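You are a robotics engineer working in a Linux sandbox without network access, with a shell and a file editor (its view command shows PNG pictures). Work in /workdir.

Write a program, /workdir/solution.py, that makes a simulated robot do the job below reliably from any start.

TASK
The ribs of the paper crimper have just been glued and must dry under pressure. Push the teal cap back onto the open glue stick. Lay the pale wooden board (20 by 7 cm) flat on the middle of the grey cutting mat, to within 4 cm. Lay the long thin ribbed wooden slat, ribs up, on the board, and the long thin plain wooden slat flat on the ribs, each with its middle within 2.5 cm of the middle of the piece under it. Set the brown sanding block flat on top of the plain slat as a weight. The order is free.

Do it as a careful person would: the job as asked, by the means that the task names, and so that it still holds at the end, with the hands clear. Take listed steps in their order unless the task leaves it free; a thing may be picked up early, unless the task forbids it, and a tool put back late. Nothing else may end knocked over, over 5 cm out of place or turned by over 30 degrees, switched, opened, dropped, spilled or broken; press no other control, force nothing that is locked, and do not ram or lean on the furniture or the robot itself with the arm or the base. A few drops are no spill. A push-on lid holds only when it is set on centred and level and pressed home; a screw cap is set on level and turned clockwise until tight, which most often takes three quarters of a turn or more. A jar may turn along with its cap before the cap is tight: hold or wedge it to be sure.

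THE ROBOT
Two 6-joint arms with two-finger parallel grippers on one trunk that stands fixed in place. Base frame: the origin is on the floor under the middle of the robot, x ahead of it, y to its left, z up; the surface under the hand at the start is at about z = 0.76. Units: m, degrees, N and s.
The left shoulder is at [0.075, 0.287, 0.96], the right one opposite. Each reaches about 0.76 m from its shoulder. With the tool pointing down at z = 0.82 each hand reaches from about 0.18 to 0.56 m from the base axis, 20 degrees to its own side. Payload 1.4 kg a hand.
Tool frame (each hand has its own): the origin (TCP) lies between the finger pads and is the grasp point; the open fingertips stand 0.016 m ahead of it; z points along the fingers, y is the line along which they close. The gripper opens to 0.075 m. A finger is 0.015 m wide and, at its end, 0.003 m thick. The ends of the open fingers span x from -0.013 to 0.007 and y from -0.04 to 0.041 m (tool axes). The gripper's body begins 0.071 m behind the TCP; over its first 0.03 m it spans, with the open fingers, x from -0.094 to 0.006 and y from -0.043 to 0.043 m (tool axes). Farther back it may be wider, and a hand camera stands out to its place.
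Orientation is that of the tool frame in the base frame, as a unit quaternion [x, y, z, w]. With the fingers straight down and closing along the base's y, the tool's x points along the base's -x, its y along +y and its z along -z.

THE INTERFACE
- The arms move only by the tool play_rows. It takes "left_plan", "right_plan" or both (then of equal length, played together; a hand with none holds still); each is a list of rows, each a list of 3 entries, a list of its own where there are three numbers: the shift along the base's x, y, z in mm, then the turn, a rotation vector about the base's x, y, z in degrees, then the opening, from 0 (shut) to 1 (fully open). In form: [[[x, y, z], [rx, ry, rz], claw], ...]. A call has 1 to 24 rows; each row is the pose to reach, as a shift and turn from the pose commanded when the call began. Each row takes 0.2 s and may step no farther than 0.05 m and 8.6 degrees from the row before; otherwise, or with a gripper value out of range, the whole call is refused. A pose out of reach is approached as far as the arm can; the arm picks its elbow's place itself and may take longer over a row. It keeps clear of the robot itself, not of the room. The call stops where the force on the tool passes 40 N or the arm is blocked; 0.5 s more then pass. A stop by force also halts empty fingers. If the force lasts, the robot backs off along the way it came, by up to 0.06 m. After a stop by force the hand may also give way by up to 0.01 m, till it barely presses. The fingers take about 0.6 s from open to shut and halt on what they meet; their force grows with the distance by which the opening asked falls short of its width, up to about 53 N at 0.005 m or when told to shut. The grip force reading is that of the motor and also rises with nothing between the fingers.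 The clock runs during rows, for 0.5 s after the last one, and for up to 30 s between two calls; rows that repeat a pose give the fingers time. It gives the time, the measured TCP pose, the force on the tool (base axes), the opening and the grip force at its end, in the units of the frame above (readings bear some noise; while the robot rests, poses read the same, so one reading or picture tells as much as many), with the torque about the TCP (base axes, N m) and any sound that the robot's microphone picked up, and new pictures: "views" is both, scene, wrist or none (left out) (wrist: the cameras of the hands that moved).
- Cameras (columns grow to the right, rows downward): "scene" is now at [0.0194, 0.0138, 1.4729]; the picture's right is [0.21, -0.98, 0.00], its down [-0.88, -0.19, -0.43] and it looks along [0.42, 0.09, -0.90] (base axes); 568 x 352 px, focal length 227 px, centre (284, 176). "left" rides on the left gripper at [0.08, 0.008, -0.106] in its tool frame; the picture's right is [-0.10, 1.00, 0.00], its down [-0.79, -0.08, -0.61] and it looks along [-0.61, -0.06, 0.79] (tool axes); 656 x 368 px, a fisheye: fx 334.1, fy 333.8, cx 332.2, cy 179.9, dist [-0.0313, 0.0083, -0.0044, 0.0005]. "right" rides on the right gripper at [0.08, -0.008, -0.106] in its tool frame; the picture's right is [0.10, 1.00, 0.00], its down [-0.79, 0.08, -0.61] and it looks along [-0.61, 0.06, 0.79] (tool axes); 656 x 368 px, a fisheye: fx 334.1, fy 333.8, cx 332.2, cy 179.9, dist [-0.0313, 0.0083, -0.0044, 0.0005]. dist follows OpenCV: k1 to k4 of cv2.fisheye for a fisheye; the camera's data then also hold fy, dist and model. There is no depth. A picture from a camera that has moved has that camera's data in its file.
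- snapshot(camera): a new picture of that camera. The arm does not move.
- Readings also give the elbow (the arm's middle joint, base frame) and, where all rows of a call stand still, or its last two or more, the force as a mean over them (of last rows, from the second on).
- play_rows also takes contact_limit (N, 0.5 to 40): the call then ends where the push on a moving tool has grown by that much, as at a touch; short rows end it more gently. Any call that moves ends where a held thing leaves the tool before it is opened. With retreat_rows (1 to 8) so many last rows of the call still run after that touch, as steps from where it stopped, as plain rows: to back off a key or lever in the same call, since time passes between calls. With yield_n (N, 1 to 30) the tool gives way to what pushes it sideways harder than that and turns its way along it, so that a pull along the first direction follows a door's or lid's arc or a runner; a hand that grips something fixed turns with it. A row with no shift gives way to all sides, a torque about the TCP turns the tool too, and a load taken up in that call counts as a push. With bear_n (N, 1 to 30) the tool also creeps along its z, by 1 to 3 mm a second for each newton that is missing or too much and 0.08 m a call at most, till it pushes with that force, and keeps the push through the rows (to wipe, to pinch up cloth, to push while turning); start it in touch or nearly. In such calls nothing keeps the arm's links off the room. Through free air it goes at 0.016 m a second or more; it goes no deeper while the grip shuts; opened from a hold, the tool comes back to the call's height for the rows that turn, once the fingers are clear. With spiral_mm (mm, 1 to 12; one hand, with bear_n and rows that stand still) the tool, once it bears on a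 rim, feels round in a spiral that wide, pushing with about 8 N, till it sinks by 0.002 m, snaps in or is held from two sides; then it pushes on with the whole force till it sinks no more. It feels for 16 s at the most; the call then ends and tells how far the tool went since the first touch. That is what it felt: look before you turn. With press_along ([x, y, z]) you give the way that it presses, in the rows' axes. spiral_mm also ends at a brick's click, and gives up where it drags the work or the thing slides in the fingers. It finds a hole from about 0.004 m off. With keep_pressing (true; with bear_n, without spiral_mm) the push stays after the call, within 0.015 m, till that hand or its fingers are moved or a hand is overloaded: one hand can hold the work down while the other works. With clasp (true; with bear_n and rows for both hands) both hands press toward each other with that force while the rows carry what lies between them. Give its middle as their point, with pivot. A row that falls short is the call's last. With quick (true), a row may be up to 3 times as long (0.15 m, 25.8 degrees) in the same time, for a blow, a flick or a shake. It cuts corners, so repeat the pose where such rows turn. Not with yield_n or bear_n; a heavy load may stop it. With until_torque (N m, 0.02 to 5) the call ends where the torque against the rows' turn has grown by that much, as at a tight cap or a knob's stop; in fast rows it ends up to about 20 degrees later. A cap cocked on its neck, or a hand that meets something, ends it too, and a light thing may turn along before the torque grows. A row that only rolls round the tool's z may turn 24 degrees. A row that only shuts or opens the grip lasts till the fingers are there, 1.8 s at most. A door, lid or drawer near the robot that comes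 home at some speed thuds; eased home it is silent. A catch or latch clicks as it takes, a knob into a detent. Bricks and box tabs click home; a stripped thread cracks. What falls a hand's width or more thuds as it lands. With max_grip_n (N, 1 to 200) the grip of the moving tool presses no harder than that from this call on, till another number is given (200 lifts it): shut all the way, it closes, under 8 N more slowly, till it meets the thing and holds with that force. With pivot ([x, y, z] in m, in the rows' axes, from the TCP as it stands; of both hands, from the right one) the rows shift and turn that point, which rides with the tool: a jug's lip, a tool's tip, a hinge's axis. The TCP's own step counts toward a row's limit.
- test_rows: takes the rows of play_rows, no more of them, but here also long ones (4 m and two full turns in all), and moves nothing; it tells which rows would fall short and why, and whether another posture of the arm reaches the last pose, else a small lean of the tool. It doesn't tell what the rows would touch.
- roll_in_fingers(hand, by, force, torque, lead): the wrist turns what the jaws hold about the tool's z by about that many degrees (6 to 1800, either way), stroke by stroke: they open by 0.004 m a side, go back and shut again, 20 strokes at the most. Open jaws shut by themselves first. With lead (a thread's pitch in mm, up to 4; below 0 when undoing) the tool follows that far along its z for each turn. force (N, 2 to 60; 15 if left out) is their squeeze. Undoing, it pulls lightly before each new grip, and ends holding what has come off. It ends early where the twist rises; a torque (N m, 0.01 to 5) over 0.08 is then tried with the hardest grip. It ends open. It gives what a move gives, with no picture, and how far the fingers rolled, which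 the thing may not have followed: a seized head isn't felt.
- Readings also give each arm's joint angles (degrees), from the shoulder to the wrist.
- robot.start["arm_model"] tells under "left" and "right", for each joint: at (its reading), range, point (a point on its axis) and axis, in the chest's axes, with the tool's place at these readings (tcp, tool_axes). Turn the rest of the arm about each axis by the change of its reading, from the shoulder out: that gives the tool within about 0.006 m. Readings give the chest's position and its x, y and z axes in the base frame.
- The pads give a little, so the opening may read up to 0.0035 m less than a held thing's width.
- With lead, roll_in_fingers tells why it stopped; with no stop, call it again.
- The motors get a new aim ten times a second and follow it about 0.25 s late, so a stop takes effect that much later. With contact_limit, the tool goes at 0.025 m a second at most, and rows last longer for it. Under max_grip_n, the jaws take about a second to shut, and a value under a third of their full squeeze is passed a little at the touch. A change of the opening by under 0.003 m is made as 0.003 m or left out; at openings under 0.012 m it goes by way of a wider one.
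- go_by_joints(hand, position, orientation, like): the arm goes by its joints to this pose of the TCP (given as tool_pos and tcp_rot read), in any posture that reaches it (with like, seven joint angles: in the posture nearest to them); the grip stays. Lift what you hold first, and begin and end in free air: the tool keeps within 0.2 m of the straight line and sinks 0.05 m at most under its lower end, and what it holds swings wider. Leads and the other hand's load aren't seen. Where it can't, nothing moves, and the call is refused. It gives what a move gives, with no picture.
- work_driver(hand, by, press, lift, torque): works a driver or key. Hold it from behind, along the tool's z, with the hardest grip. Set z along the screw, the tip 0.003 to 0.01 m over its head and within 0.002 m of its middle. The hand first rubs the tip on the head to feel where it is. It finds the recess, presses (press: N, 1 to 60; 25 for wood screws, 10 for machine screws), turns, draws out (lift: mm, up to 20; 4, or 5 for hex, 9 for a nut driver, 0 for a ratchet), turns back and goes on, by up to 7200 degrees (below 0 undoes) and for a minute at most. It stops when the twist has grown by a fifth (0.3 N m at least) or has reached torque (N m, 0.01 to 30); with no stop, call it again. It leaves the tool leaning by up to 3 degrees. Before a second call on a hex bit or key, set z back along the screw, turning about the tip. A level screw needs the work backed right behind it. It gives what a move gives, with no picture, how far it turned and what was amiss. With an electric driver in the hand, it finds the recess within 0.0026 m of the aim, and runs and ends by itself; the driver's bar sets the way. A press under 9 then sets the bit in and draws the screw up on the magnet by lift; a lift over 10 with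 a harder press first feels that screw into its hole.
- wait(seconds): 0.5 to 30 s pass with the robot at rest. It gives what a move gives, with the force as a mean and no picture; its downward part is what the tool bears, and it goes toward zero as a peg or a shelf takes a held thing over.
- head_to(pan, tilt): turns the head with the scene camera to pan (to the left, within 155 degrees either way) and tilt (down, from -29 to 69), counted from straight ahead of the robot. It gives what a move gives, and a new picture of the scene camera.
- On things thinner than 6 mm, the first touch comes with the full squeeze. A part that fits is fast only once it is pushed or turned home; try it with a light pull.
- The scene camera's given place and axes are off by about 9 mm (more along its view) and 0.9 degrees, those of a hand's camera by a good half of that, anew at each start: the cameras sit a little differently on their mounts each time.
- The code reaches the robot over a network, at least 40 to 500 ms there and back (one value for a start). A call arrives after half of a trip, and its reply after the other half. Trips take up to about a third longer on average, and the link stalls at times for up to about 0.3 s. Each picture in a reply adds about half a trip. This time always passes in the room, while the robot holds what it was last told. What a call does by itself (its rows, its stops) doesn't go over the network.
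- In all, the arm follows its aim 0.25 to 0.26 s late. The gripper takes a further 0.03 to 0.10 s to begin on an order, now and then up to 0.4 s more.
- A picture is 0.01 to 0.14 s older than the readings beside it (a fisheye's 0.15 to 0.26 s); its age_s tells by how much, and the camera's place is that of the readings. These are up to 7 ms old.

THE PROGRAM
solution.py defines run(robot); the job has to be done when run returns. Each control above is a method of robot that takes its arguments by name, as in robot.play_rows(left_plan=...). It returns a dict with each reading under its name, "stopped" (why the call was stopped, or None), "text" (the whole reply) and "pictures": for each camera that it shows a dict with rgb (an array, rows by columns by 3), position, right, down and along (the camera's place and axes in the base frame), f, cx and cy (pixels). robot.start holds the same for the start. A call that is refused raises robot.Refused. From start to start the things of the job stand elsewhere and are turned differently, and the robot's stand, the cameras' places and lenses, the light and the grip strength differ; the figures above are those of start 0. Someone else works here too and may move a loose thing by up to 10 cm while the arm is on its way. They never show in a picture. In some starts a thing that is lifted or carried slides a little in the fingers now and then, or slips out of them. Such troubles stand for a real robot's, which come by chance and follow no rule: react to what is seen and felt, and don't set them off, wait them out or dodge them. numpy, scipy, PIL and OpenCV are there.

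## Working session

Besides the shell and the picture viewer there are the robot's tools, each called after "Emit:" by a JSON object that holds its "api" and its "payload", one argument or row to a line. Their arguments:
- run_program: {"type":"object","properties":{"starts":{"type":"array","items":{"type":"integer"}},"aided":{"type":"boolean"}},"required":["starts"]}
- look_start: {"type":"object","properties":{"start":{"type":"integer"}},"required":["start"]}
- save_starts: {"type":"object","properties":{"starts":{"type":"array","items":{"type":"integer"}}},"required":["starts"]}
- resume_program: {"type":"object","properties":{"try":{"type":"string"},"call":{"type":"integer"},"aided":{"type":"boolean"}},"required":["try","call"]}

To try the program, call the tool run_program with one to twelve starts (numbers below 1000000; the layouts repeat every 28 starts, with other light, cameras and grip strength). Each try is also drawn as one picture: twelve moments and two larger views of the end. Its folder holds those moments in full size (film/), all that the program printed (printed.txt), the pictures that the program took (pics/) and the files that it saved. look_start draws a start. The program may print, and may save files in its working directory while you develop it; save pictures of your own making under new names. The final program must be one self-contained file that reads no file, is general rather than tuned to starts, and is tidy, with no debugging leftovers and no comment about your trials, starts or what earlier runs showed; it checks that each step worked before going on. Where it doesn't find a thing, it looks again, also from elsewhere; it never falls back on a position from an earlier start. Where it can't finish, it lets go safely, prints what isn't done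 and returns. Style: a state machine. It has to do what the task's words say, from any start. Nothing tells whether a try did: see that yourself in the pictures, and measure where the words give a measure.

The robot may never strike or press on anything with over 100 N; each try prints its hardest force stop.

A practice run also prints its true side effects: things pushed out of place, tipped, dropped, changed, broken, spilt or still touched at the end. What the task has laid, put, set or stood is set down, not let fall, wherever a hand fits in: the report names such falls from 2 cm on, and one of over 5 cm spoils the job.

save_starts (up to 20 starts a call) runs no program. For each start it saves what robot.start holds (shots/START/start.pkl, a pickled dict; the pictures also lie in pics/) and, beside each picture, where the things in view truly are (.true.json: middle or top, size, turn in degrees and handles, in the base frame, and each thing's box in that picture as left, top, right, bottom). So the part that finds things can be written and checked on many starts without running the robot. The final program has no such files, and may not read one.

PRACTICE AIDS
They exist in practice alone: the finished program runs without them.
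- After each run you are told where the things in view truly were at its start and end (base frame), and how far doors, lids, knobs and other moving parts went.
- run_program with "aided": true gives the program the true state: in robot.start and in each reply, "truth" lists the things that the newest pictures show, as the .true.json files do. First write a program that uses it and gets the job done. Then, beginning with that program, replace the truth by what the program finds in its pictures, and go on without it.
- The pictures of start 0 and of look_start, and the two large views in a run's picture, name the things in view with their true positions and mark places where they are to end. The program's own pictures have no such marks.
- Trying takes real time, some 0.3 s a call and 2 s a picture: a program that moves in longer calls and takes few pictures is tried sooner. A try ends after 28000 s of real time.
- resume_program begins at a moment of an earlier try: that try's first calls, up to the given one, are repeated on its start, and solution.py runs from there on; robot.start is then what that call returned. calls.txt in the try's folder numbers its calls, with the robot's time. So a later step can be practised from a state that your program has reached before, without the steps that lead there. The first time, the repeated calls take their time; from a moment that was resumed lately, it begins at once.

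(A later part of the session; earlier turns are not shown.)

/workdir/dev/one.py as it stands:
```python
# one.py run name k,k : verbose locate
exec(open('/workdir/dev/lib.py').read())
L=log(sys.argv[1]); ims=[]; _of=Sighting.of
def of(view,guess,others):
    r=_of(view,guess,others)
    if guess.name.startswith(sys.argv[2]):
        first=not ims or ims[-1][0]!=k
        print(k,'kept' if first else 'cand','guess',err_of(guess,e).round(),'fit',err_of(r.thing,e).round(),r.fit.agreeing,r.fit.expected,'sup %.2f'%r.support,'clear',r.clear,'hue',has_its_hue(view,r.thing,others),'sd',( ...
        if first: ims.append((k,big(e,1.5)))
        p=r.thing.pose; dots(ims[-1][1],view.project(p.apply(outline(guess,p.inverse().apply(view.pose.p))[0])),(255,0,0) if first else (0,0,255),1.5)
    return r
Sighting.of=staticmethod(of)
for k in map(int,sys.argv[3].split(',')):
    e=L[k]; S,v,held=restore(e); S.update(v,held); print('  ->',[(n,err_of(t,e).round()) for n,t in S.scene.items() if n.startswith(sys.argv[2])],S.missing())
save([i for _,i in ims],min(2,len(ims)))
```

Emit:
{"api": "run_program", "payload": {
  "starts": [139,145,146,147,148,149,150,151],
  "aided": true
}}

```text
start 139: the program ran to its end; ended at 594 s after 277 calls; force stops 0; side effects: none; picture: runs/039_start139/film.png
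truly, at the start (base frame, m): glue stick middle [0.349, 0.006, 0.806], turned 163.0 degrees; scrap board middle [0.479, -0.122, 0.768], turned 72.0 degrees; cutting mat top [0.482, -0.017, 0.762], turned -45.0 degrees; three-rib crimper slat middle [0.743, -0.203, 0.762], turned 45.0 degrees; spare slat middle [0.283, 0.192, 0.762], turned 45.0 degrees; sanding block middle [0.462, 0.075, 0.777], turned -67.0 degrees; glue stick cap middle [0.297, -0.057, 0.774], turned -45.0 degrees; cutting mat middle [0.482, -0.017, 0.761], turned -45.0 degrees; ballpoint pen middle [0.665, -0.406, 0.768], turned -144.0 degrees
truly, at the end (base frame, m): glue stick middle [0.349, 0.007, 0.806], turned 163.0 degrees; scrap board middle [0.48, -0.017, 0.768], turned 112.0 degrees; cutting mat top [0.482, -0.017, 0.762], turned -45.0 degrees; three-rib crimper slat middle [0.479, -0.017, 0.776], turned 111.0 degrees; spare slat middle [0.479, -0.017, 0.78], turned 112.0 degrees; sanding block middle [0.479, -0.017, 0.797], turned -68.0 degrees; glue stick cap middle [0.349, 0.007, 0.844], turned -75.0 degrees
truly, parts that move: pen button slides from 0 (shut) to 5 (open) mm: -0 at the start, -0 to -0 on the way, -0 at the end; spring clamp arm turns from 0 (shut) to 36 (open) degrees: -0 at the start, -0 to -0 on the way, -0 at the end; spring clamp arm turns from 0 (shut) to 36 (open) degrees: -0 at the start, -0 to -0 on the way, -0 at the end; spring clamp arm turns from 0 (shut) to 36 (open) degrees: -0 at the start, -0 to -0 on the way, -0 at the end
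Done: the cap is on, and the board, both slats and the block are stacked on the mat.

start 145: the program ran to its end; ended at 604 s after 271 calls; force stops 0; side effects: none; picture: runs/039_start145/film.png
truly, at the start (base frame, m): glue stick middle [0.346, -0.028, 0.806], turned 134.0 degrees; scrap board middle [0.411, -0.186, 0.768], turned -43.0 degrees; cutting mat top [0.482, -0.017, 0.762], turned -45.0 degrees; three-rib crimper slat middle [0.645, -0.19, 0.762], turned 45.0 degrees; spare slat middle [0.273, 0.106, 0.762], turned 45.0 degrees; sanding block middle [0.583, 0.091, 0.777], turned 158.0 degrees; glue stick cap middle [0.297, -0.057, 0.774], turned -45.0 degrees; cutting mat middle [0.482, -0.017, 0.761], turned -45.0 degrees
truly, at the end (base frame, m): glue stick middle [0.345, -0.027, 0.806], turned 134.0 degrees; scrap board middle [0.481, -0.016, 0.768], turned -40.0 degrees; cutting mat top [0.481, -0.017, 0.762], turned -45.0 degrees; three-rib crimper slat middle [0.48, -0.016, 0.776], turned -40.0 degrees; spare slat middle [0.479, -0.016, 0.78], turned 140.0 degrees; sanding block middle [0.475, -0.014, 0.797], turned 140.0 degrees; glue stick cap middle [0.345, -0.027, 0.844], turned 30.0 degrees
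truly, parts that move: pen button slides from 0 (shut) to 5 (open) mm: -0 at the start, -0 to -0 on the way, -0 at the end; spring clamp arm turns from 0 (shut) to 36 (open) degrees: -0 at the start, -0 to -0 on the way, -0 at the end; spring clamp arm turns from 0 (shut) to 36 (open) degrees: -0 at the start, -0 to -0 on the way, -0 at the end; spring clamp arm turns from 0 (shut) to 36 (open) degrees: -0 at the start, -0 to -0 on the way, -0 at the end
CARRY: the right arm was stopped: stopped in row 6 (right hand): the held thing left the tool; the commanded pose is now the measured one
Done: the cap is on, and the board, both slats and the block are stacked on the mat.

start 146: the program ran to its end; ended at 449 s after 223 calls; force stops 0; side effects: none; picture: runs/039_start146/film.png
truly, at the start (base frame, m): glue stick middle [0.316, -0.077, 0.806], turned -98.0 degrees; scrap board middle [0.46, -0.238, 0.768], turned -107.0 degrees; cutting mat top [0.482, -0.088, 0.762], turned -45.0 degrees; three-rib crimper slat middle [0.577, -0.325, 0.762], turned 45.0 degrees; spare slat middle [0.369, 0.075, 0.762], turned 45.0 degrees; sanding block middle [0.564, -0.045, 0.777], turned 40.0 degrees; glue stick cap middle [0.297, -0.127, 0.774], turned -45.0 degrees; cutting mat middle [0.482, -0.088, 0.761], turned -45.0 degrees
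truly, at the end (base frame, m): glue stick middle [0.318, -0.077, 0.806], turned -99.0 degrees; scrap board middle [0.471, -0.098, 0.768], turned -50.0 degrees; cutting mat top [0.482, -0.088, 0.762], turned -45.0 degrees; three-rib crimper slat middle [0.471, -0.099, 0.776], turned -50.0 degrees; spare slat middle [0.471, -0.1, 0.78], turned 130.0 degrees; sanding block middle [0.473, -0.097, 0.797], turned -50.0 degrees; glue stick cap middle [0.318, -0.077, 0.844], turned -89.0 degrees; cutting mat middle [0.482, -0.088, 0.761], turned -45.0 degrees
truly, parts that move: pen button slides from 0 (shut) to 5 (open) mm: -0 at the start, -0 to -0 on the way, -0 at the end; spring clamp arm turns from 0 (shut) to 36 (open) degrees: -0 at the start, -0 to -0 on the way, -0 at the end; spring clamp arm turns from 0 (shut) to 36 (open) degrees: -0 at the start, -0 to -0 on the way, -0 at the end
Done: the cap is on, and the board, both slats and the block are stacked on the mat.

start 147: the program ran to its end; ended at 1020 s after 393 calls; force stops 0; side effects: none; picture: runs/039_start147/film.png
truly, at the start (base frame, m): glue stick middle [0.313, -0.06, 0.806], turned -43.0 degrees; scrap board middle [0.533, -0.096, 0.768], turned 105.0 degrees; cutting mat top [0.552, -0.017, 0.762], turned -45.0 degrees; three-rib crimper slat middle [0.677, -0.294, 0.762], turned 45.0 degrees; spare slat middle [0.346, 0.062, 0.762], turned 45.0 degrees; sanding block middle [0.6, 0.157, 0.777], turned 126.0 degrees; glue stick cap middle [0.368, -0.057, 0.774], turned -45.0 degrees; cutting mat middle [0.552, -0.017, 0.761], turned -45.0 degrees
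truly, at the end (base frame, m): glue stick middle [0.313, -0.06, 0.806], turned -43.0 degrees; scrap board middle [0.551, -0.016, 0.768], turned 169.0 degrees; cutting mat top [0.552, -0.017, 0.762], turned -45.0 degrees; three-rib crimper slat middle [0.549, -0.015, 0.776], turned -11.0 degrees; spare slat middle [0.549, -0.015, 0.78], turned -11.0 degrees; sanding block middle [0.537, 0.1, 0.777], turned 165.0 degrees; glue stick cap middle [0.313, -0.06, 0.844], turned -15.0 degrees
truly, parts that move: pen button slides from 0 (shut) to 5 (open) mm: -0 at the start, -0 to -0 on the way, -0 at the end; spring clamp arm turns from 0 (shut) to 36 (open) degrees: -0 at the start, -0 to -0 on the way, -0 at the end; spring clamp arm turns from 0 (shut) to 36 (open) degrees: -0 at the start, -0 to -0 on the way, -0 at the end; spring clamp arm turns from 0 (shut) to 36 (open) degrees: -0 at the start, -0 to -0 on the way, -0 at the end
SEARCH: not found: ribbed slat
SEARCH: not found: ribbed slat
Not done: the plain slat is not in its place; the sanding block is not in its place

start 148: the program ran to its end; ended at 714 s after 337 calls; force stops 0; side effects: none; picture: runs/039_start148/film.png
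truly, at the start (base frame, m): glue stick middle [0.503, -0.003, 0.806], turned -44.0 degrees; scrap board middle [0.474, -0.114, 0.768], turned 154.0 degrees; cutting mat top [0.517, 0.019, 0.762], turned -45.0 degrees; three-rib crimper slat middle [0.68, -0.186, 0.762], turned 45.0 degrees; spare slat middle [0.312, 0.093, 0.762], turned 45.0 degrees; sanding block middle [0.574, 0.085, 0.777], turned -177.0 degrees; glue stick cap middle [0.332, -0.021, 0.774], turned -45.0 degrees; cutting mat middle [0.517, 0.019, 0.761], turned -45.0 degrees; ballpoint pen middle [0.7, -0.371, 0.768], turned -144.0 degrees
truly, at the end (base frame, m): glue stick middle [0.504, -0.038, 0.806], turned -41.0 degrees; scrap board middle [0.517, 0.019, 0.768], turned 170.0 degrees; cutting mat top [0.517, 0.019, 0.762], turned -45.0 degrees; three-rib crimper slat middle [0.518, 0.019, 0.776], turned -10.0 degrees; spare slat middle [0.519, 0.019, 0.78], turned -11.0 degrees; sanding block middle [0.517, 0.019, 0.797], turned 169.0 degrees; glue stick cap middle [0.504, -0.038, 0.844], turned -87.0 degrees
truly, parts that move: pen button slides from 0 (shut) to 5 (open) mm: -0 at the start, -0 to -0 on the way, -0 at the end; spring clamp arm turns from 0 (shut) to 36 (open) degrees: -0 at the start, -0 to -0 on the way, -0 at the end; spring clamp arm turns from 0 (shut) to 36 (open) degrees: -0 at the start, -0 to -0 on the way, -0 at the end; spring clamp arm turns from 0 (shut) to 36 (open) degrees: -0 at the start, -0 to -0 on the way, -0 at the end
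Done: the cap is on, and the board, both slats and the block are stacked on the mat.

start 149: the program ran to its end; ended at 498 s after 254 calls; force stops 0; side effects: none; picture: runs/039_start149/film.png
truly, at the start (base frame, m): glue stick middle [0.321, -0.075, 0.806], turned -129.0 degrees; scrap board middle [0.456, -0.143, 0.768], turned -141.0 degrees; cutting mat top [0.517, 0.019, 0.762], turned -45.0 degrees; three-rib crimper slat middle [0.771, -0.111, 0.762], turned 45.0 degrees; spare slat middle [0.286, 0.138, 0.762], turned 45.0 degrees; sanding block middle [0.578, 0.12, 0.777], turned 102.0 degrees; glue stick cap middle [0.332, -0.021, 0.774], turned -45.0 degrees; cutting mat middle [0.517, 0.019, 0.761], turned -45.0 degrees
truly, at the end (base frame, m): glue stick middle [0.321, -0.075, 0.806], turned -129.0 degrees; scrap board middle [0.518, 0.019, 0.768], turned 170.0 degrees; cutting mat top [0.517, 0.019, 0.762], turned -45.0 degrees; three-rib crimper slat middle [0.517, 0.019, 0.776], turned -10.0 degrees; spare slat middle [0.52, 0.018, 0.78], turned -10.0 degrees; sanding block middle [0.519, 0.016, 0.797], turned 170.0 degrees; glue stick cap middle [0.321, -0.075, 0.844], turned -59.0 degrees
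truly, parts that move: pen button slides from 0 (shut) to 5 (open) mm: -0 at the start, -0 to -0 on the way, -0 at the end; spring clamp arm turns from 0 (shut) to 36 (open) degrees: -0 at the start, -0 to -0 on the way, -0 at the end; spring clamp arm turns from 0 (shut) to 36 (open) degrees: -0 at the start, -0 to -0 on the way, -0 at the end; spring clamp arm turns from 0 (shut) to 36 (open) degrees: -0 at the start, -0 to -0 on the way, -0 at the end
Done: the cap is on, and the board, both slats and the block are stacked on the mat.

start 150: the program ran to its end; ended at 514 s after 227 calls; force stops 0; side effects: none; picture: runs/039_start150/film.png
truly, at the start (base frame, m): glue stick middle [0.385, 0.021, 0.806], turned 3.0 degrees; scrap board middle [0.491, -0.086, 0.768], turned -142.0 degrees; cutting mat top [0.482, 0.054, 0.762], turned -45.0 degrees; three-rib crimper slat middle [0.692, -0.052, 0.762], turned 45.0 degrees; spare slat middle [0.314, 0.242, 0.762], turned 45.0 degrees; sanding block middle [0.566, 0.131, 0.777], turned 176.0 degrees; glue stick cap middle [0.297, 0.014, 0.774], turned -45.0 degrees; cutting mat middle [0.482, 0.054, 0.761], turned -45.0 degrees
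truly, at the end (base frame, m): glue stick middle [0.386, 0.02, 0.806], turned 3.0 degrees; scrap board middle [0.482, 0.041, 0.768], turned -71.0 degrees; cutting mat top [0.482, 0.054, 0.762], turned -45.0 degrees; three-rib crimper slat middle [0.483, 0.04, 0.776], turned 109.0 degrees; spare slat middle [0.481, 0.041, 0.78], turned -71.0 degrees; sanding block middle [0.481, 0.042, 0.797], turned 109.0 degrees; glue stick cap middle [0.386, 0.02, 0.844], turned -76.0 degrees
truly, parts that move: pen button slides from 0 (shut) to 5 (open) mm: -0 at the start, -0 to -0 on the way, -0 at the end; spring clamp arm turns from 0 (shut) to 36 (open) degrees: -0 at the start, -0 to -0 on the way, -0 at the end; spring clamp arm turns from 0 (shut) to 36 (open) degrees: -0 at the start, -0 to -0 on the way, -0 at the end; spring clamp arm turns from 0 (shut) to 36 (open) degrees: -0 at the start, -0 to -0 on the way, -0 at the end
Done: the cap is on, and the board, both slats and the block are stacked on the mat.

start 151: the program ran to its end; ended at 469 s after 225 calls; force stops 0; side effects: none; picture: runs/039_start151/film.png
truly, at the start (base frame, m): glue stick middle [0.351, -0.095, 0.806], turned -158.0 degrees; scrap board middle [0.492, -0.116, 0.768], turned 32.0 degrees; cutting mat top [0.482, -0.017, 0.762], turned -45.0 degrees; three-rib crimper slat middle [0.705, -0.091, 0.762], turned 45.0 degrees; spare slat middle [0.337, 0.185, 0.762], turned 45.0 degrees; sanding block middle [0.467, 0.074, 0.777], turned -96.0 degrees; glue stick cap middle [0.297, -0.057, 0.774], turned -45.0 degrees; cutting mat middle [0.482, -0.017, 0.761], turned -45.0 degrees
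truly, at the end (base frame, m): glue stick middle [0.351, -0.095, 0.806], turned -158.0 degrees; scrap board middle [0.462, -0.034, 0.768], turned -11.0 degrees; three-rib crimper slat middle [0.46, -0.034, 0.776], turned -11.0 degrees; spare slat middle [0.463, -0.035, 0.78], turned -11.0 degrees; sanding block middle [0.461, -0.036, 0.797], turned -11.0 degrees; glue stick cap middle [0.351, -0.095, 0.844], turned -122.0 degrees
truly, parts that move: pen button slides from 0 (shut) to 5 (open) mm: -0 at the start, -0 to -0 on the way, -0 at the end; spring clamp arm turns from 0 (shut) to 36 (open) degrees: -0 at the start, -0 to -0 on the way, -0 at the end; spring clamp arm turns from 0 (shut) to 36 (open) degrees: -0 at the start, -0 to -0 on the way, -0 at the end; spring clamp arm turns from 0 (shut) to 36 (open) degrees: -0 at the start, -0 to -0 on the way, -0 at the end
Done: the cap is on, and the board, both slats and the block are stacked on the mat.
```

```bash
cd /workdir; grep -h -A4 INJECT runs/039*/out.txt | cut -c1-130 | grep -v "^--" | head -90; sed -n '/== ribbed/,$p' runs/039_start147/out.txt | cut -c1-200 | head -90
```

```text
   INJECT ribbed slat -63
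== ribbed slat right tilt 35 lean 0 off -66 cost 1.9 [ 0.689 -0.263  0.76 ] 43 -> [ 0.477 -0.029  0.774] 110 4s t=308 call 135
   look 29 r appro 285/291 j2.5 ~ribbed66 *ribbed[ 0.7 -1.   0.5  0.2  0. ] 
   disturbed [('ribbed slat', 66)]
== ribbed slat right tilt 45 lean 0 off -82 cost 3.6 [ 0.736 -0.22   0.76 ] 44 -> [ 0.477 -0.029  0.774] 110 5s t=318 call 138
   INJECT plain slat -65
== plain slat left tilt 14 lean 0 off -3 cost 0.4 [0.33 0.23 0.76] -136 -> [ 0.476 -0.028  0.779] 110 16s t=397 call 181
   look 40 l appro 280/283 j2.5 ~plain 64 *plain [ 0.   0.  -0.5 -0.1  0. ] 
   disturbed [('plain slat', 64)]
== plain slat left tilt 20 lean 0 off 10 cost 0.7 [0.284 0.186 0.76 ] -136 -> [ 0.476 -0.028  0.779] -70 9s t=420 call 186
   INJECT ribbed slat 38
== ribbed slat right tilt 35 lean 0 off -51 cost 1.7 [ 0.691 -0.145  0.76 ] 46 -> [ 0.499 -0.001  0.774] -40 3s t=290 call 121
   look 24 r appro 371/372 j3.5 ~ribbed40 *ribbed[-0.3  0.9  0.5 -0.1  0. ] 
   disturbed [('ribbed slat', 40)]
== ribbed slat right tilt 25 lean 0 off -49 cost 0.9 [ 0.664 -0.173  0.76 ] 45 -> [ 0.499 -0.001  0.774] -40 9s t=303 call 125
   INJECT plain slat -105
== plain slat left tilt 14 lean 0 off -18 cost 0.1 [0.363 0.194 0.76 ] -134 -> [ 0.498 -0.001  0.779] 140 5s t=397 call 173
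   look 37 l appro 358/359 j2.4 *plain [105.1   0.7  -0.5   0.2   0. ] 
   look 38 l appro 277/281 j0.7 ~plain 106 *plain [-0.6  0.3 -0.5 -0.   0. ] 
   disturbed [('plain slat', 106)]
   INJECT ribbed slat 109
== ribbed slat right tilt 14 lean 0 off -3 cost 0.1 [ 0.493 -0.419  0.76 ] -136 -> [ 0.469 -0.115  0.774] -50 4s t=218 call 98
   look 21 r appro 295/297 j2.1 ~ribbed110 *ribbed[ 0.6 -0.9  0.5 -0.1  0. ] 
   disturbed [('ribbed slat', 110)]
== ribbed slat right tilt 14 lean 0 off -18 cost 0.1 [ 0.572 -0.342  0.76 ] -136 -> [ 0.469 -0.115  0.774] 130 7s t=230 call 102
   INJECT plain slat -99
== plain slat right tilt 14 lean 0 off 26 cost 0.2 [ 0.297 -0.01   0.76 ] 44 -> [ 0.469 -0.115  0.779] -50 8s t=297 call 143
   look 32 r appro 278/279 j0.6 ~plain 100 *plain [ 0.4 -1.  -0.5 -0.   0. ] 
   disturbed [('plain slat', 100)]
== plain slat right tilt 14 lean 0 off -3 cost 0.1 [0.369 0.06  0.76 ] 44 -> [ 0.469 -0.115  0.779] 130 13s t=312 call 147
   INJECT ribbed slat 54
== ribbed slat right tilt 45 lean 0 off -82 cost 3.5 [ 0.704 -0.249  0.76 ] 46 -> [ 0.54  -0.013  0.774] -10 4s t=253 call 101
   look 24 r appro 313/314 j2.8 ~ribbed54 *ribbed[-1.6  0.2  0.5 -0.1  0. ] 
   disturbed [('ribbed slat', 54)]
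== ribbed slat right tilt 40 lean 0 off -66 cost 2.5 [ 0.669 -0.29   0.76 ] 46 -> [ 0.54  -0.013  0.774] -10 5s t=273 call 106
   INJECT plain slat 58
== plain slat left tilt 25 lean 0 off -20 cost 0.6 [0.293 0.019 0.76 ] -134 -> [ 0.539 -0.012  0.779] -10 3s t=346 call 144
   look 35 l appro 174/178 j2.4 *plain [-59.7  -0.   -0.5  -0.2   0. ] 
   look 36 l appro 56/56 j2.2 *plain [-59.7  -0.   -0.5  -0.2   0. ] 
   look 37 l appro 256/263 j2.7 ~plain 55 *plain [-4.6  0.  -0.5 -0.1  0. ] 
   INJECT ribbed slat -38
== ribbed slat right tilt 40 lean 0 off -52 cost 2.4 [ 0.702 -0.148  0.76 ] -133 -> [0.514 0.026 0.774] 170 4s t=411 call 170
   look 38 r appro 339/340 j1.7 ~ribbed43 *ribbed[-0.2  0.8  0.5 -0.1  0. ] 
   disturbed [('ribbed slat', 43)]
== ribbed slat right tilt 35 lean 0 off -51 cost 1.5 [ 0.677 -0.178  0.76 ] -135 -> [0.514 0.026 0.774] 170 5s t=426 call 174
   INJECT plain slat -96
== plain slat left tilt 20 lean 0 off -19 cost 0.2 [0.376 0.167 0.76 ] -135 -> [0.515 0.026 0.779] 170 6s t=496 call 219
   look 50 l appro 318/331 j1.5 ~plain 97 *plain [ 0.3  0.5 -0.5 -0.1  0. ] 
   disturbed [('plain slat', 97)]
== plain slat left tilt 20 lean 0 off -4 cost 0.2 [0.308 0.099 0.76 ] -135 -> [0.515 0.026 0.779] 170 8s t=516 call 223
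   INJECT ribbed slat -53
== ribbed slat right tilt 40 lean 0 off -96 cost 3.2 [ 0.746 -0.126  0.76 ] 45 -> [0.533 0.041 0.774] -10 9s t=213 call 107
   look 22 r appro 330/331 j2.5 ~ribbed55 *ribbed[ 0.  -0.4  0.5 -0.5  0. ] 
   disturbed [('ribbed slat', 55)]
== ribbed slat right tilt 45 lean 0 off -126 cost 4.9 [ 0.786 -0.09   0.76 ] 44 -> [0.533 0.041 0.774] -10 5s t=223 call 110
   INJECT plain slat 75
== plain slat left tilt 25 lean 0 off -20 cost 0.4 [0.249 0.108 0.76 ] -135 -> [0.532 0.04  0.779] -10 3s t=292 call 150
   look 33 l appro 149/151 j3.2 *plain [-73.8  -0.1  -0.5  -0.1   0. ] 
   look 34 l appro 34/34 j3.0 *plain [-73.8  -0.1  -0.5  -0.1   0. ] 
   look 35 l appro 242/244 j2.5 *plain [-73.8  -0.2  -0.5  -0.1   0. ] 
   INJECT ribbed slat -53
== ribbed slat right tilt 30 lean 0 off -50 cost 1.2 [ 0.661 -0.088  0.76 ] 46 -> [0.487 0.039 0.774] 110 2s t=219 call 91
   look 20 r appro 323/325 j2.1 ~ribbed54 *ribbed[ 0.5 -0.3  0.5 -0.1  0. ] 
   disturbed [('ribbed slat', 54)]
== ribbed slat right tilt 35 lean 0 off -66 cost 2.1 [ 0.698 -0.05   0.76 ] 46 -> [0.487 0.039 0.774] 110 12s t=227 call 94
   INJECT plain slat 35
== plain slat left tilt 14 lean 0 off 11 cost 0.6 [0.291 0.213 0.76 ] -134 -> [0.488 0.039 0.779] 110 13s t=336 call 146
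   look 33 l appro 272/272 j2.1 ~plain 33 *plain [-1.9 -0.3 -0.5 -0.1  0. ] 
   disturbed [('plain slat', 33)]
== plain slat left tilt 14 lean 0 off -3 cost 0.3 [0.314 0.236 0.76 ] -134 -> [0.488 0.039 0.779] 110 12s t=360 call 151
   INJECT ribbed slat -49
== ribbed slat right tilt 30 lean 0 off -65 cost 1.9 [ 0.672 -0.127  0.76 ] 46 -> [ 0.462 -0.039  0.774] -10 2s t=231 call 98
   look 22 r appro 321/321 j1.0 ~ribbed51 *ribbed[ 0.5 -0.9  0.5 -0.2  0. ] 
   disturbed [('ribbed slat', 51)]
== ribbed slat right tilt 35 lean 0 off -95 cost 3.1 [ 0.707 -0.092  0.76 ] 46 -> [ 0.462 -0.039  0.774] -10 5s t=242 call 102
   INJECT plain slat -34
== plain slat right tilt 14 lean 0 off -18 cost 0.1 [0.31  0.152 0.76 ] 46 -> [ 0.461 -0.039  0.779] -10 11s t=308 call 144
   look 33 r appro 280/280 j1.4 ~plain 37 *plain [ 1.  -0.7 -0.5  0.   0. ] 
   disturbed [('plain slat', 37)]
== plain slat left tilt 14 lean 0 off -18 cost 0.2 [0.335 0.178 0.76 ] 46 -> [ 0.461 -0.039  0.779] -10 21s t=322 call 147
== ribbed slat right tilt 45 lean 0 off -82 cost 3.5 [ 0.704 -0.249  0.76 ] 46 -> [ 0.54  -0.013  0.774] -10 4s t=253 call 101
   look 24 r appro 313/314 j2.8 ~ribbed54 *ribbed[-1.6  0.2  0.5 -0.1  0. ] 
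   disturbed [('ribbed slat', 54)]
== ribbed slat right tilt 40 lean 0 off -66 cost 2.5 [ 0.669 -0.29   0.76 ] 46 -> [ 0.54  -0.013  0.774] -10 5s t=273 call 106
   look 25 r appro 327/331 j1.2 *ribbed[-0.6 -0.1  0.5 -0.1  0. ] 
   look 26 r appro 203/210 j1.7 *ribbed[-0.6 -0.6  0.5 -0.1  0. ] 
   touch [ 0.7 -0.7  0.3] aim depth -11.5 F [-1.6 -0.8  2.6]
   look 27 r grasp 188/205 j0.4 *ribbed[-0.3  0.4  1.1 -0.2  0. ] op18.3 
   look 28 r carry 168/177 j2.2 *ribbed[1.9 0.2 0.7 0.2 1. ] op18.3 
   look 29 r carry 227/230 j1.6 *ribbed[-0.1 -0.6  1.2 -0.4  1. ] op18.3 
   look 30 r carry 249/249 j0.6 *ribbed[ 1.4 -0.5  1.4 -0.   0. ] op18.3 
   look 31 r carry 362/364 j1.0 *ribbed[ 1.1 -1.1  1.  -0.1  0. ] op18.3 
   look 32 r set_d 338/339 j1.0 *ribbed[ 1.6 -0.2  0.4  0.2  1. ] op18.3 
   touch [-0.1 -0.4  5.4] tips 5.3 F [-2.8 -3.7  0.6]
   look 33 r relea 376/377 j1.1 *ribbed[ 1.9 -0.5  0.5  0.2  0. ] 
   look 34 r relea 402/403 j2.9 *ribbed[ 0.8 -0.3  0.5  0.2  0. ] 
   placed (target-true) [ 1.9 -1.   0.5  0.1  0. ]
   INJECT plain slat 58
== plain slat left tilt 25 lean 0 off -20 cost 0.6 [0.293 0.019 0.76 ] -134 -> [ 0.539 -0.012  0.779] -10 3s t=346 call 144
   look 35 l appro 174/178 j2.4 *plain [-59.7  -0.   -0.5  -0.2   0. ] 
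   look 36 l appro 56/56 j2.2 *plain [-59.7  -0.   -0.5  -0.2   0. ] 
   look 37 l appro 256/263 j2.7 ~plain 55 *plain [-4.6  0.  -0.5 -0.1  0. ] 
   disturbed [('plain slat', 55)]
== plain slat left tilt 30 lean 0 off -6 cost 0.8 [0.331 0.059 0.76 ] -134 -> [ 0.539 -0.012  0.779] 170 19s t=384 call 156
   look 38 l appro 294/296 j0.7 *plain [-2.5 -0.2 -0.5 -0.   0. ] 
   look 39 l appro 296/299 j1.2 *plain [-1.6 -0.1 -0.5 -0.1  0. ] 
   touch [-0.3  0.3 -0.1] aim depth -8.1 F [ 1.2 -0.1  4.7]
   look 40 l grasp 233/237 j0.8 *plain [-0.4  0.  -0.2  0.3  0. ] op18.3 
   look 41 l carry 269/271 j1.8 *plain [-0.7  0.2 -1.2  0.5  1. ] op18.3 
   look 42 l carry 296/297 j1.7 *plain [-0.2 -0.2 -1.6  0.1  0. ] op18.3 
   look 43 l carry 279/279 j1.7 *plain [-0.3  0.  -1.2  0.1  0. ] op18.3 
   look 44 l set_d 281/281 j0.2 *plain [-0.8  0.1 -1.8  0.3  0. ] op18.3 
   touch [-1.3  0.3  3.2] tips 4.2 F [-7.2  4.2  1.1]
   look 45 l relea 271/271 j1.1 *plain [ 0.2  0.1  0.5 -0.1  0. ] 
   look 46 l relea 408/411 j0.7 *plain [-0.3  0.2  0.5 -0.1  0. ] 
   placed (target-true) [ 0.8 -0.3  0.5  0.2  0. ]
== sanding block left tilt 30 lean 0 off -6 cost 0.8 [0.585 0.16  0.762] -53 -> [ 0.538 -0.012  0.782] -10 1s t=463 call 193
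   look 47 l appro 380/380 j2.5 *sandin[ 0.1  1.   0.  -0.3  0. ] 
   look 48 l appro 272/275 j2.1 *sandin[ 2.2  0.8  0.  -0.4  0. ] 
   look 49 l grasp 154/156 j0.7 *sandin[-0.7  0.3 -0.9 -0.4  1. ] ~ribbed10 ribbed[0. 9. 0. 0. 0.] op61.1 
   look 50 l carry 122/122 j1.2 *sandin[-0.1  0.3 -1.  -0.2  1. ] ribbed[0. 9. 0. 0. 0.] op61.1 
   look 51 l carry 160/160 j0.5 *sandin[-0.1 -0.1 -0.4  0.2  1. ] ribbed[0. 9. 0. 0. 0.] op61.1 
   look 52 l set_d 183/183 j0.6 *sandin[ 0.4 -0.3 -1.1 -0.2  1. ] ribbed[0. 9. 0. 0. 0.] op61.1 
   touch [ 1.8 -0.8 -0.3] aim depth -11.0 F [-0.6  0.5  1.6]
   look 53 l relea 233/233 j0.6 *sandin[2.5 0.5 0.  0.1 0. ] ribbed[0. 9. 0. 0. 0.] 
   look 54 l relea 396/398 j0.6 *sandin[1.2 0.4 0.  0.1 0. ] ribbed[0. 9. 0. 0. 0.] 
   placed (target-true) [ 1.2  0.3  0.  -0.1  0. ]
== sanding block left tilt 30 lean 0 off -6 cost 2.3 [ 0.538 -0.012  0.782] -10 -> [0.527 0.102 0.762] -14 3s t=520 call 225
   look 55 l appro 390/390 j0.7 *sandin[0.8 0.4 0.  0.2 0. ] ribbed[0. 9. 0. 0. 0.] 
   look 56 l appro 234/234 j2.1 *sandin[2.1 0.6 0.  0.3 0. ] ribbed[0. 9. 0. 0. 0.] 
   look 57 l grasp 180/180 j1.6 *sandin[ 0.3  0.4 -0.8  0.3  1. ] ribbed[0. 9. 0. 0. 0.] op61.3 
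   look 58 l carry 193/193 j1.6 *sandin[ 0.1 -0.1 -0.6  0.2  1. ] ribbed[0. 9. 0. 0. 0.] op61.3 
   look 59 l carry 199/199 j1.8 *sandin[ 0.1  0.2 -1.1 -0.   1. ] ribbed[0. 9. 0. 0. 0.] op61.3 
   look 60 l set_d 215/215 j0.4 *sandin[-0.3 -0.  -0.4 -0.   0. ] ribbed[0. 9. 0. 0. 0.] op61.3 
   touch [-2.   0.5 -1.4] aim depth -12.3 F [-3.9  0.3  3.8]
   look 61 l relea 270/271 j0.4 *sandin[ 1.2 -0.   0.  -0.2  0. ] ribbed[0. 9. 0. 0. 0.] 
   look 62 l relea 376/376 j1.6 *sandin[ 0.1 -0.1  0.  -0.2  0. ] ribbed[0. 9. 0. 0. 0.] 
   placed (target-true) [-2.5  0.4  0.   0.   0. ]
== plain slat left tilt 25 lean 0 off -35 cost 0.5 [ 0.537 -0.011  0.779] 169 -> [ 0.54  -0.003  0.779] 170 1s t=584 call 261
   look 63 l appro 361/362 j0.6 *plain [-0.9  0.2  0.5 -0.2  0. ] ribbed[0. 9. 0. 0. 0.] ['ribbed slat']
   disturbed [('ribbed slat', 0)]
   look 64 s surve  ribbed[0. 9. 0. 0. 0.] ['ribbed slat']
   look 65 s surve  ribbed[0. 9. 0. 0. 0.] ['ribbed slat']
   look 66 s surve  ribbed[0. 9. 0. 0. 0.] ['ribbed slat']
   look 67 s surve  ribbed[0. 9. 0. 0. 0.] ['ribbed slat']
   look 68 s surve  ribbed[0. 9. 0. 0. 0.] ['ribbed slat']
   look 69 l searc 336/336 j1.0 ribbed[0. 9. 0. 0. 0.] ['ribbed slat']
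   look 70 r searc 264/287 j1.9 ribbed[0. 9. 0. 0. 0.] ['ribbed slat']
   look 71 l searc 328/334 j0.8 ribbed[0. 9. 0. 0. 0.] ['ribbed slat']
   look 72 r searc 308/321 j2.0 ribbed[0. 9. 0. 0. 0.] ['ribbed slat']
   look 73 l searc 336/337 j1.0 ribbed[0. 9. 0. 0. 0.] ['ribbed slat']
   look 74 r searc 230/233 j1.8 ribbed[0. 9. 0. 0. 0.] ['ribbed slat']
   look 75 l searc 217/218 j1.5 ribbed[0. 9. 0. 0. 0.] ['ribbed slat']
   look 76 l searc 240/240 j1.6 ribbed[0. 9. 0. 0. 0.] ['ribbed slat']
   look 77 l searc 317/320 j1.2 ribbed[0. 9. 0. 0. 0.] ['ribbed slat']
   look 78 l searc 150/151 j1.7 ribbed[0. 9. 0. 0. 0.] ['ribbed slat']
   look 79 r searc 308/323 j1.4 ribbed[0. 9. 0. 0. 0.] ['ribbed slat']
   look 80 r searc 182/195 j1.3 ribbed[0. 9. 0. 0. 0.] ['ribbed slat']
   look 81 r searc 323/327 j1.7 ribbed[0. 9. 0. 0. 0.] ['ribbed slat']
!! search Trouble('not found: ribbed slat') call 328
   look 82 s surve  ribbed[0. 9. 0. 0. 0.] ['ribbed slat']
   look 83 s surve  ribbed[0. 9. 0. 0. 0.] ['ribbed slat']
   look 84 s surve  ribbed[0. 9. 0. 0. 0.] ['ribbed slat']
   look 85 s surve  ribbed[0. 9. 0. 0. 0.] ['ribbed slat']
   look 86 s surve  ribbed[0. 9. 0. 0. 0.] ['ribbed slat']
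   look 87 l searc 340/340 j0.9 ribbed[0. 9. 0. 0. 0.] ['ribbed slat']
   look 88 r searc 266/286 j1.0 ribbed[0. 9. 0. 0. 0.] ['ribbed slat']
   look 89 l searc 326/333 j0.9 ribbed[0. 9. 0. 0. 0.] ['ribbed slat']
   look 90 r searc 308/320 j1.8 ribbed[0. 9. 0. 0. 0.] ['ribbed slat']
   look 91 l searc 327/329 j1.1 ribbed[0. 9. 0. 0. 0.] ['ribbed slat']
```

```bash
cd /workdir; grep -A9 "INJECT plain" runs/039_start149/out.txt | cut -c1-150; python3 dev/one.py 039_start147 ribbed 49,55,63,69 | cut -c1-200
```

```text
   INJECT plain slat 75
== plain slat left tilt 25 lean 0 off -20 cost 0.4 [0.249 0.108 0.76 ] -135 -> [0.532 0.04  0.779] -10 3s t=292 call 150
   look 33 l appro 149/151 j3.2 *plain [-73.8  -0.1  -0.5  -0.1   0. ] 
   look 34 l appro 34/34 j3.0 *plain [-73.8  -0.1  -0.5  -0.1   0. ] 
   look 35 l appro 242/244 j2.5 *plain [-73.8  -0.2  -0.5  -0.1   0. ] 
   look 36 l appro 67/68 j1.4 *plain [-138.3   57.5   -0.5    3.9    0. ] ['plain slat']
   disturbed [('plain slat', 1)]
   look 37 s surve  ~plain 158 
== plain slat left tilt 20 lean 0 off -19 cost 0.2 [0.391 0.153 0.76 ] -139 -> [0.532 0.04  0.779] 170 9s t=354 call 171
   look 38 l appro 306/306 j0.9 *plain [-0.1 -0.  -0.5  0.   0. ] 
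49 kept guess [ 0. -0.  0.  0.  0.] fit [ 0. -0.  0.  0.  0.] 0 0 sup 0.00 clear False hue True sd [1000. 1000.]
49 cand guess [ 45.  72. -12.   3.   0.] fit [ 40.  66. -12.   4.   0.] 4 36 sup -0.98 clear False hue False sd [0.9 2.5]
49 cand guess [-120.   14.  -12.   14.    0.] fit [-120.   15.  -12.   14.    0.] 3 27 sup -0.74 clear False hue False sd [961.    2.4]
49 cand guess [-3. 24.  0.  5.  0.] fit [-0. 20.  0.  7.  0.] 9 24 sup -0.21 clear False hue True sd [2.2 2.1]
49 cand guess [ 42.  90. -12.  14.   0.] fit [ 44.  85. -12.  15.   0.] 1 36 sup -1.19 clear False hue False sd [965.7  35.3]
  -> [('ribbed slat', array([ 0., -0.,  0.,  0.,  0.]))] []
55 kept guess [0. 9. 0. 0. 0.] fit [0. 7. 0. 1. 0.] 2 17 sup -0.46 clear False hue True sd [999.8   8.9]
  -> [('ribbed slat', array([0., 9., 0., 0., 0.]))] []
63 kept guess [0. 9. 0. 0. 0.] fit [-0. 22.  0.  0.  0.] 18 60 sup -0.84 clear False hue False sd [998.    2.5]
63 cand guess [-51. -21.   0.  -0.   0.] fit [-49. -23.   0.  -0.   0.] 19 53 sup -0.53 clear False hue False sd [1.3 0.4]
63 cand guess [-51.  21.   0.  -0.   0.] fit [-48.  22.   0.   0.   0.] 21 50 sup -0.28 clear False hue False sd [1.3 0.5]
  -> [('ribbed slat', array([0., 9., 0., 0., 0.]))] ['ribbed slat']
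69 kept guess [0. 9. 0. 0. 0.] fit [-0.  1.  0. -0.  0.] 0 0 sup 0.00 clear False hue True sd [1000. 1000.]
69 cand guess [-48.  24.   0.  -0.   0.] fit [-50.  38.   0.   0.   0.] 8 55 sup -1.37 clear False hue False sd [1.6 0.4]
69 cand guess [ 42. -12.   0.   5.   0.] fit [ 47. -16.   0.   9.   0.] 8 65 sup -1.72 clear False hue False sd [0.8 0.8]
  -> [('ribbed slat', array([0., 9., 0., 0., 0.]))] ['ribbed slat']
```

View /tmp/m.png

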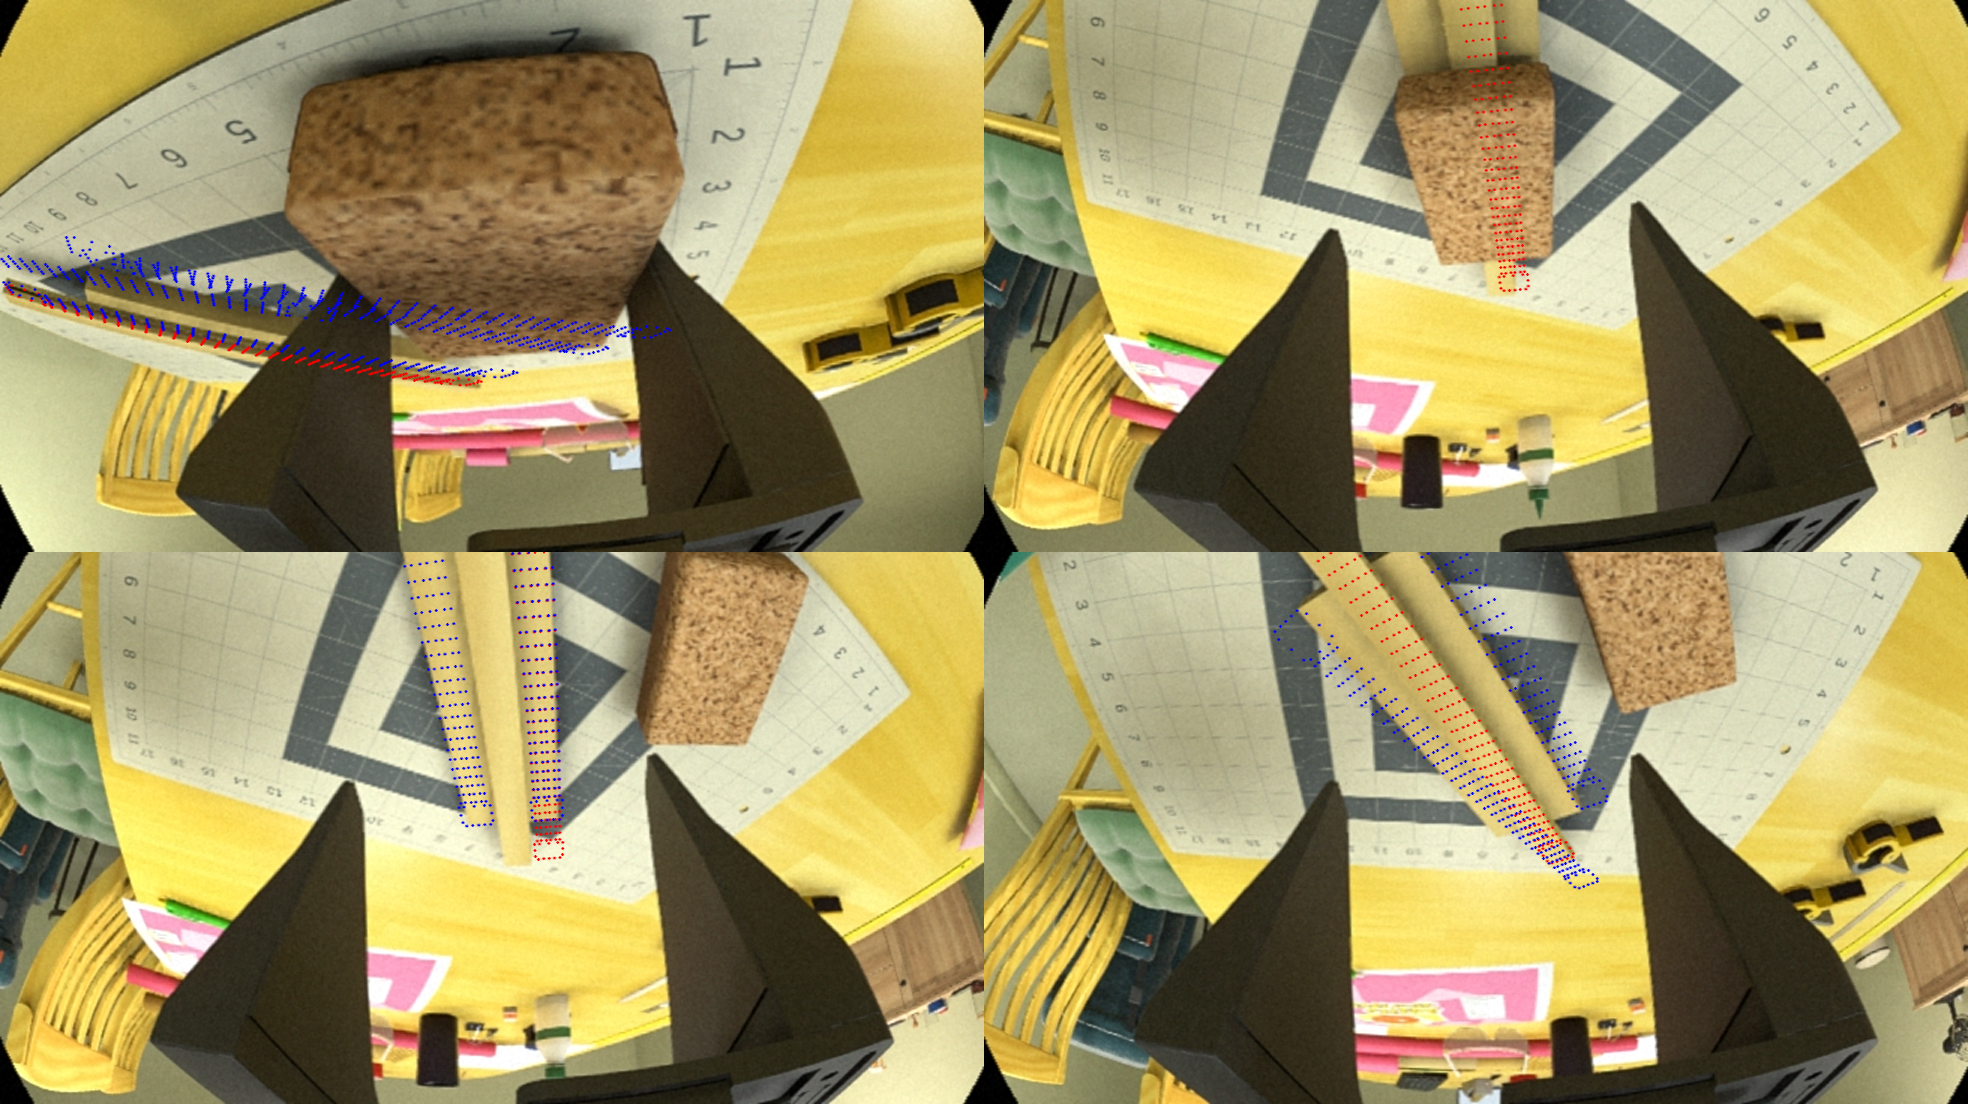

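```bash
cd /workdir; python3 dev/one.py 039_start149 plain 33,34,35 | cut -c1-200
```

```text
33 kept guess [-74.   0.  -1.   0.   0.] fit [-74.  -0.  -1.  -0.   0.] 35 41 sup 1.02 clear False hue True sd [980.9   4.6]
33 cand guess [-2.  0. -1.  2.  0.] fit [ 1. -0. -1. -0.  0.] 37 42 sup 1.12 clear True hue True sd [1.1 0.4]
33 cand guess [61. -0. -1. -0.  0.] fit [61. -1. -1. -0.  0.] 22 31 sup 0.46 clear False hue True sd [987.1   5.8]
33 cand guess [41. -0. -1. -0.  0.] fit [41. -1. -1. -0.  0.] 26 35 sup 0.60 clear False hue True sd [982.3   3.6]
33 cand guess [21. -0. -1. -0.  0.] fit [ 1. -0. -1. -0.  0.] 37 42 sup 1.12 clear True hue True sd [1.2 0.3]
33 cand guess [ 1. -0. -1. -0.  0.] fit [ 1. -0. -1. -0.  0.] 37 42 sup 1.12 clear True hue True sd [1.1 0.3]
33 cand guess [-19.  -0.  -1.  -0.   0.] fit [-19.  -0.  -1.  -0.   0.] 33 41 sup 0.88 clear False hue True sd [983.    3.1]
33 cand guess [-39.  -0.  -1.  -0.   0.] fit [-39.  -0.  -1.  -0.   0.] 34 40 sup 0.98 clear False hue True sd [979.4   2.5]
33 cand guess [-59.  -0.  -1.  -0.   0.] fit [-59.  -0.  -1.  -0.   0.] 35 41 sup 1.02 clear False hue True sd [983.3   1.9]
33 cand guess [-113.   15.   -1.   -9.    0.] fit [-108.    1.   -1.   -2.    0.] 20 40 sup 0.00 clear False hue True sd [982.3 136.1]
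33 cand guess [-128.   36.   -1.  -17.    0.] fit [-127.   38.   -1.  -17.    0.] 2 37 sup -1.16 clear False hue True sd [984.4   9.9]
33 cand guess [-128.  -24.   -1.   14.    0.] fit [-128.  -24.   -1.   12.    0.] 5 55 sup -1.58 clear False hue True sd [972.7  32.6]
  -> [('plain slat', array([-74.,  -0.,  -1.,  -0.,   0.]))] []
34 kept guess [-74.  -0.  -1.  -0.   0.] fit [-74.  -0.  -1.  -0.   0.] 9 10 sup 0.28 clear False hue True sd [989.7   3.2]
  -> [('plain slat', array([-74.,  -0.,  -1.,  -0.,   0.]))] []
35 kept guess [-74.  -0.  -1.  -0.   0.] fit [-74.  -0.  -1.  -0.   0.] 42 59 sup 0.88 clear False hue True sd [998.    1.4]
35 cand guess [-20.   3.  -1.  -1.   0.] fit [-20.  -0.  -1.  -0.   0.] 53 67 sup 1.37 clear False hue True sd [996.5   8.9]
35 cand guess [40. -0. -1. -0.  0.] fit [40. -0. -1. -0.  0.] 46 61 sup 1.09 clear False hue True sd [996.3   1.1]
35 cand guess [20. -0. -1. -0.  0.] fit [20. -0. -1. -0.  0.] 53 69 sup 1.30 clear False hue True sd [996.1   1.1]
35 cand guess [ 0. -0. -1. -0.  0.] fit [-6. -0. -1. -0.  0.] 54 67 sup 1.44 clear False hue True sd [5.3 0.2]
35 cand guess [-20.  -0.  -1.  -0.   0.] fit [-20.  -0.  -1.  -0.   0.] 53 67 sup 1.37 clear False hue True sd [996.5   1.1]
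35 cand guess [-40.  -0.  -1.  -0.   0.] fit [-40.  -0.  -1.   0.   0.] 49 67 sup 1.09 clear False hue True sd [997.1   1.8]
35 cand guess [-60.  -0.  -1.  -0.   0.] fit [-60.  -0.  -1.  -0.   0.] 45 63 sup 0.95 clear False hue True sd [997.6   1.3]
35 cand guess [-80.  -0.  -1.  -0.   0.] fit [-80.  -0.  -1.   0.   0.] 39 58 sup 0.70 clear False hue True sd [998.5   2.3]
35 cand guess [-74.  -0.  -1.  -0.   0.] fit [-74.  -0.  -1.  -0.   0.] 42 59 sup 0.88 clear False hue True sd [998.   1.]
35 cand guess [-68. -15.  -1. -20.   0.] fit [-68. -15.  -1. -20.   0.] 3 59 sup -1.86 clear False hue True sd [999.2   1.7]
35 cand guess [ -2. -18.  -1. -12.   0.] fit [ -1. -18.  -1. -10.   0.] 3 65 sup -2.07 clear False hue True sd [2.8 1.4]
35 cand guess [-188.  -15.   -1.    8.    0.] fit [-188.  -15.   -1.    8.    0.] 5 33 sup -0.81 clear False hue True sd [1000.     2.1]
  -> [('plain slat', array([-74.,  -0.,  -1.,  -0.,   0.]))] []
```

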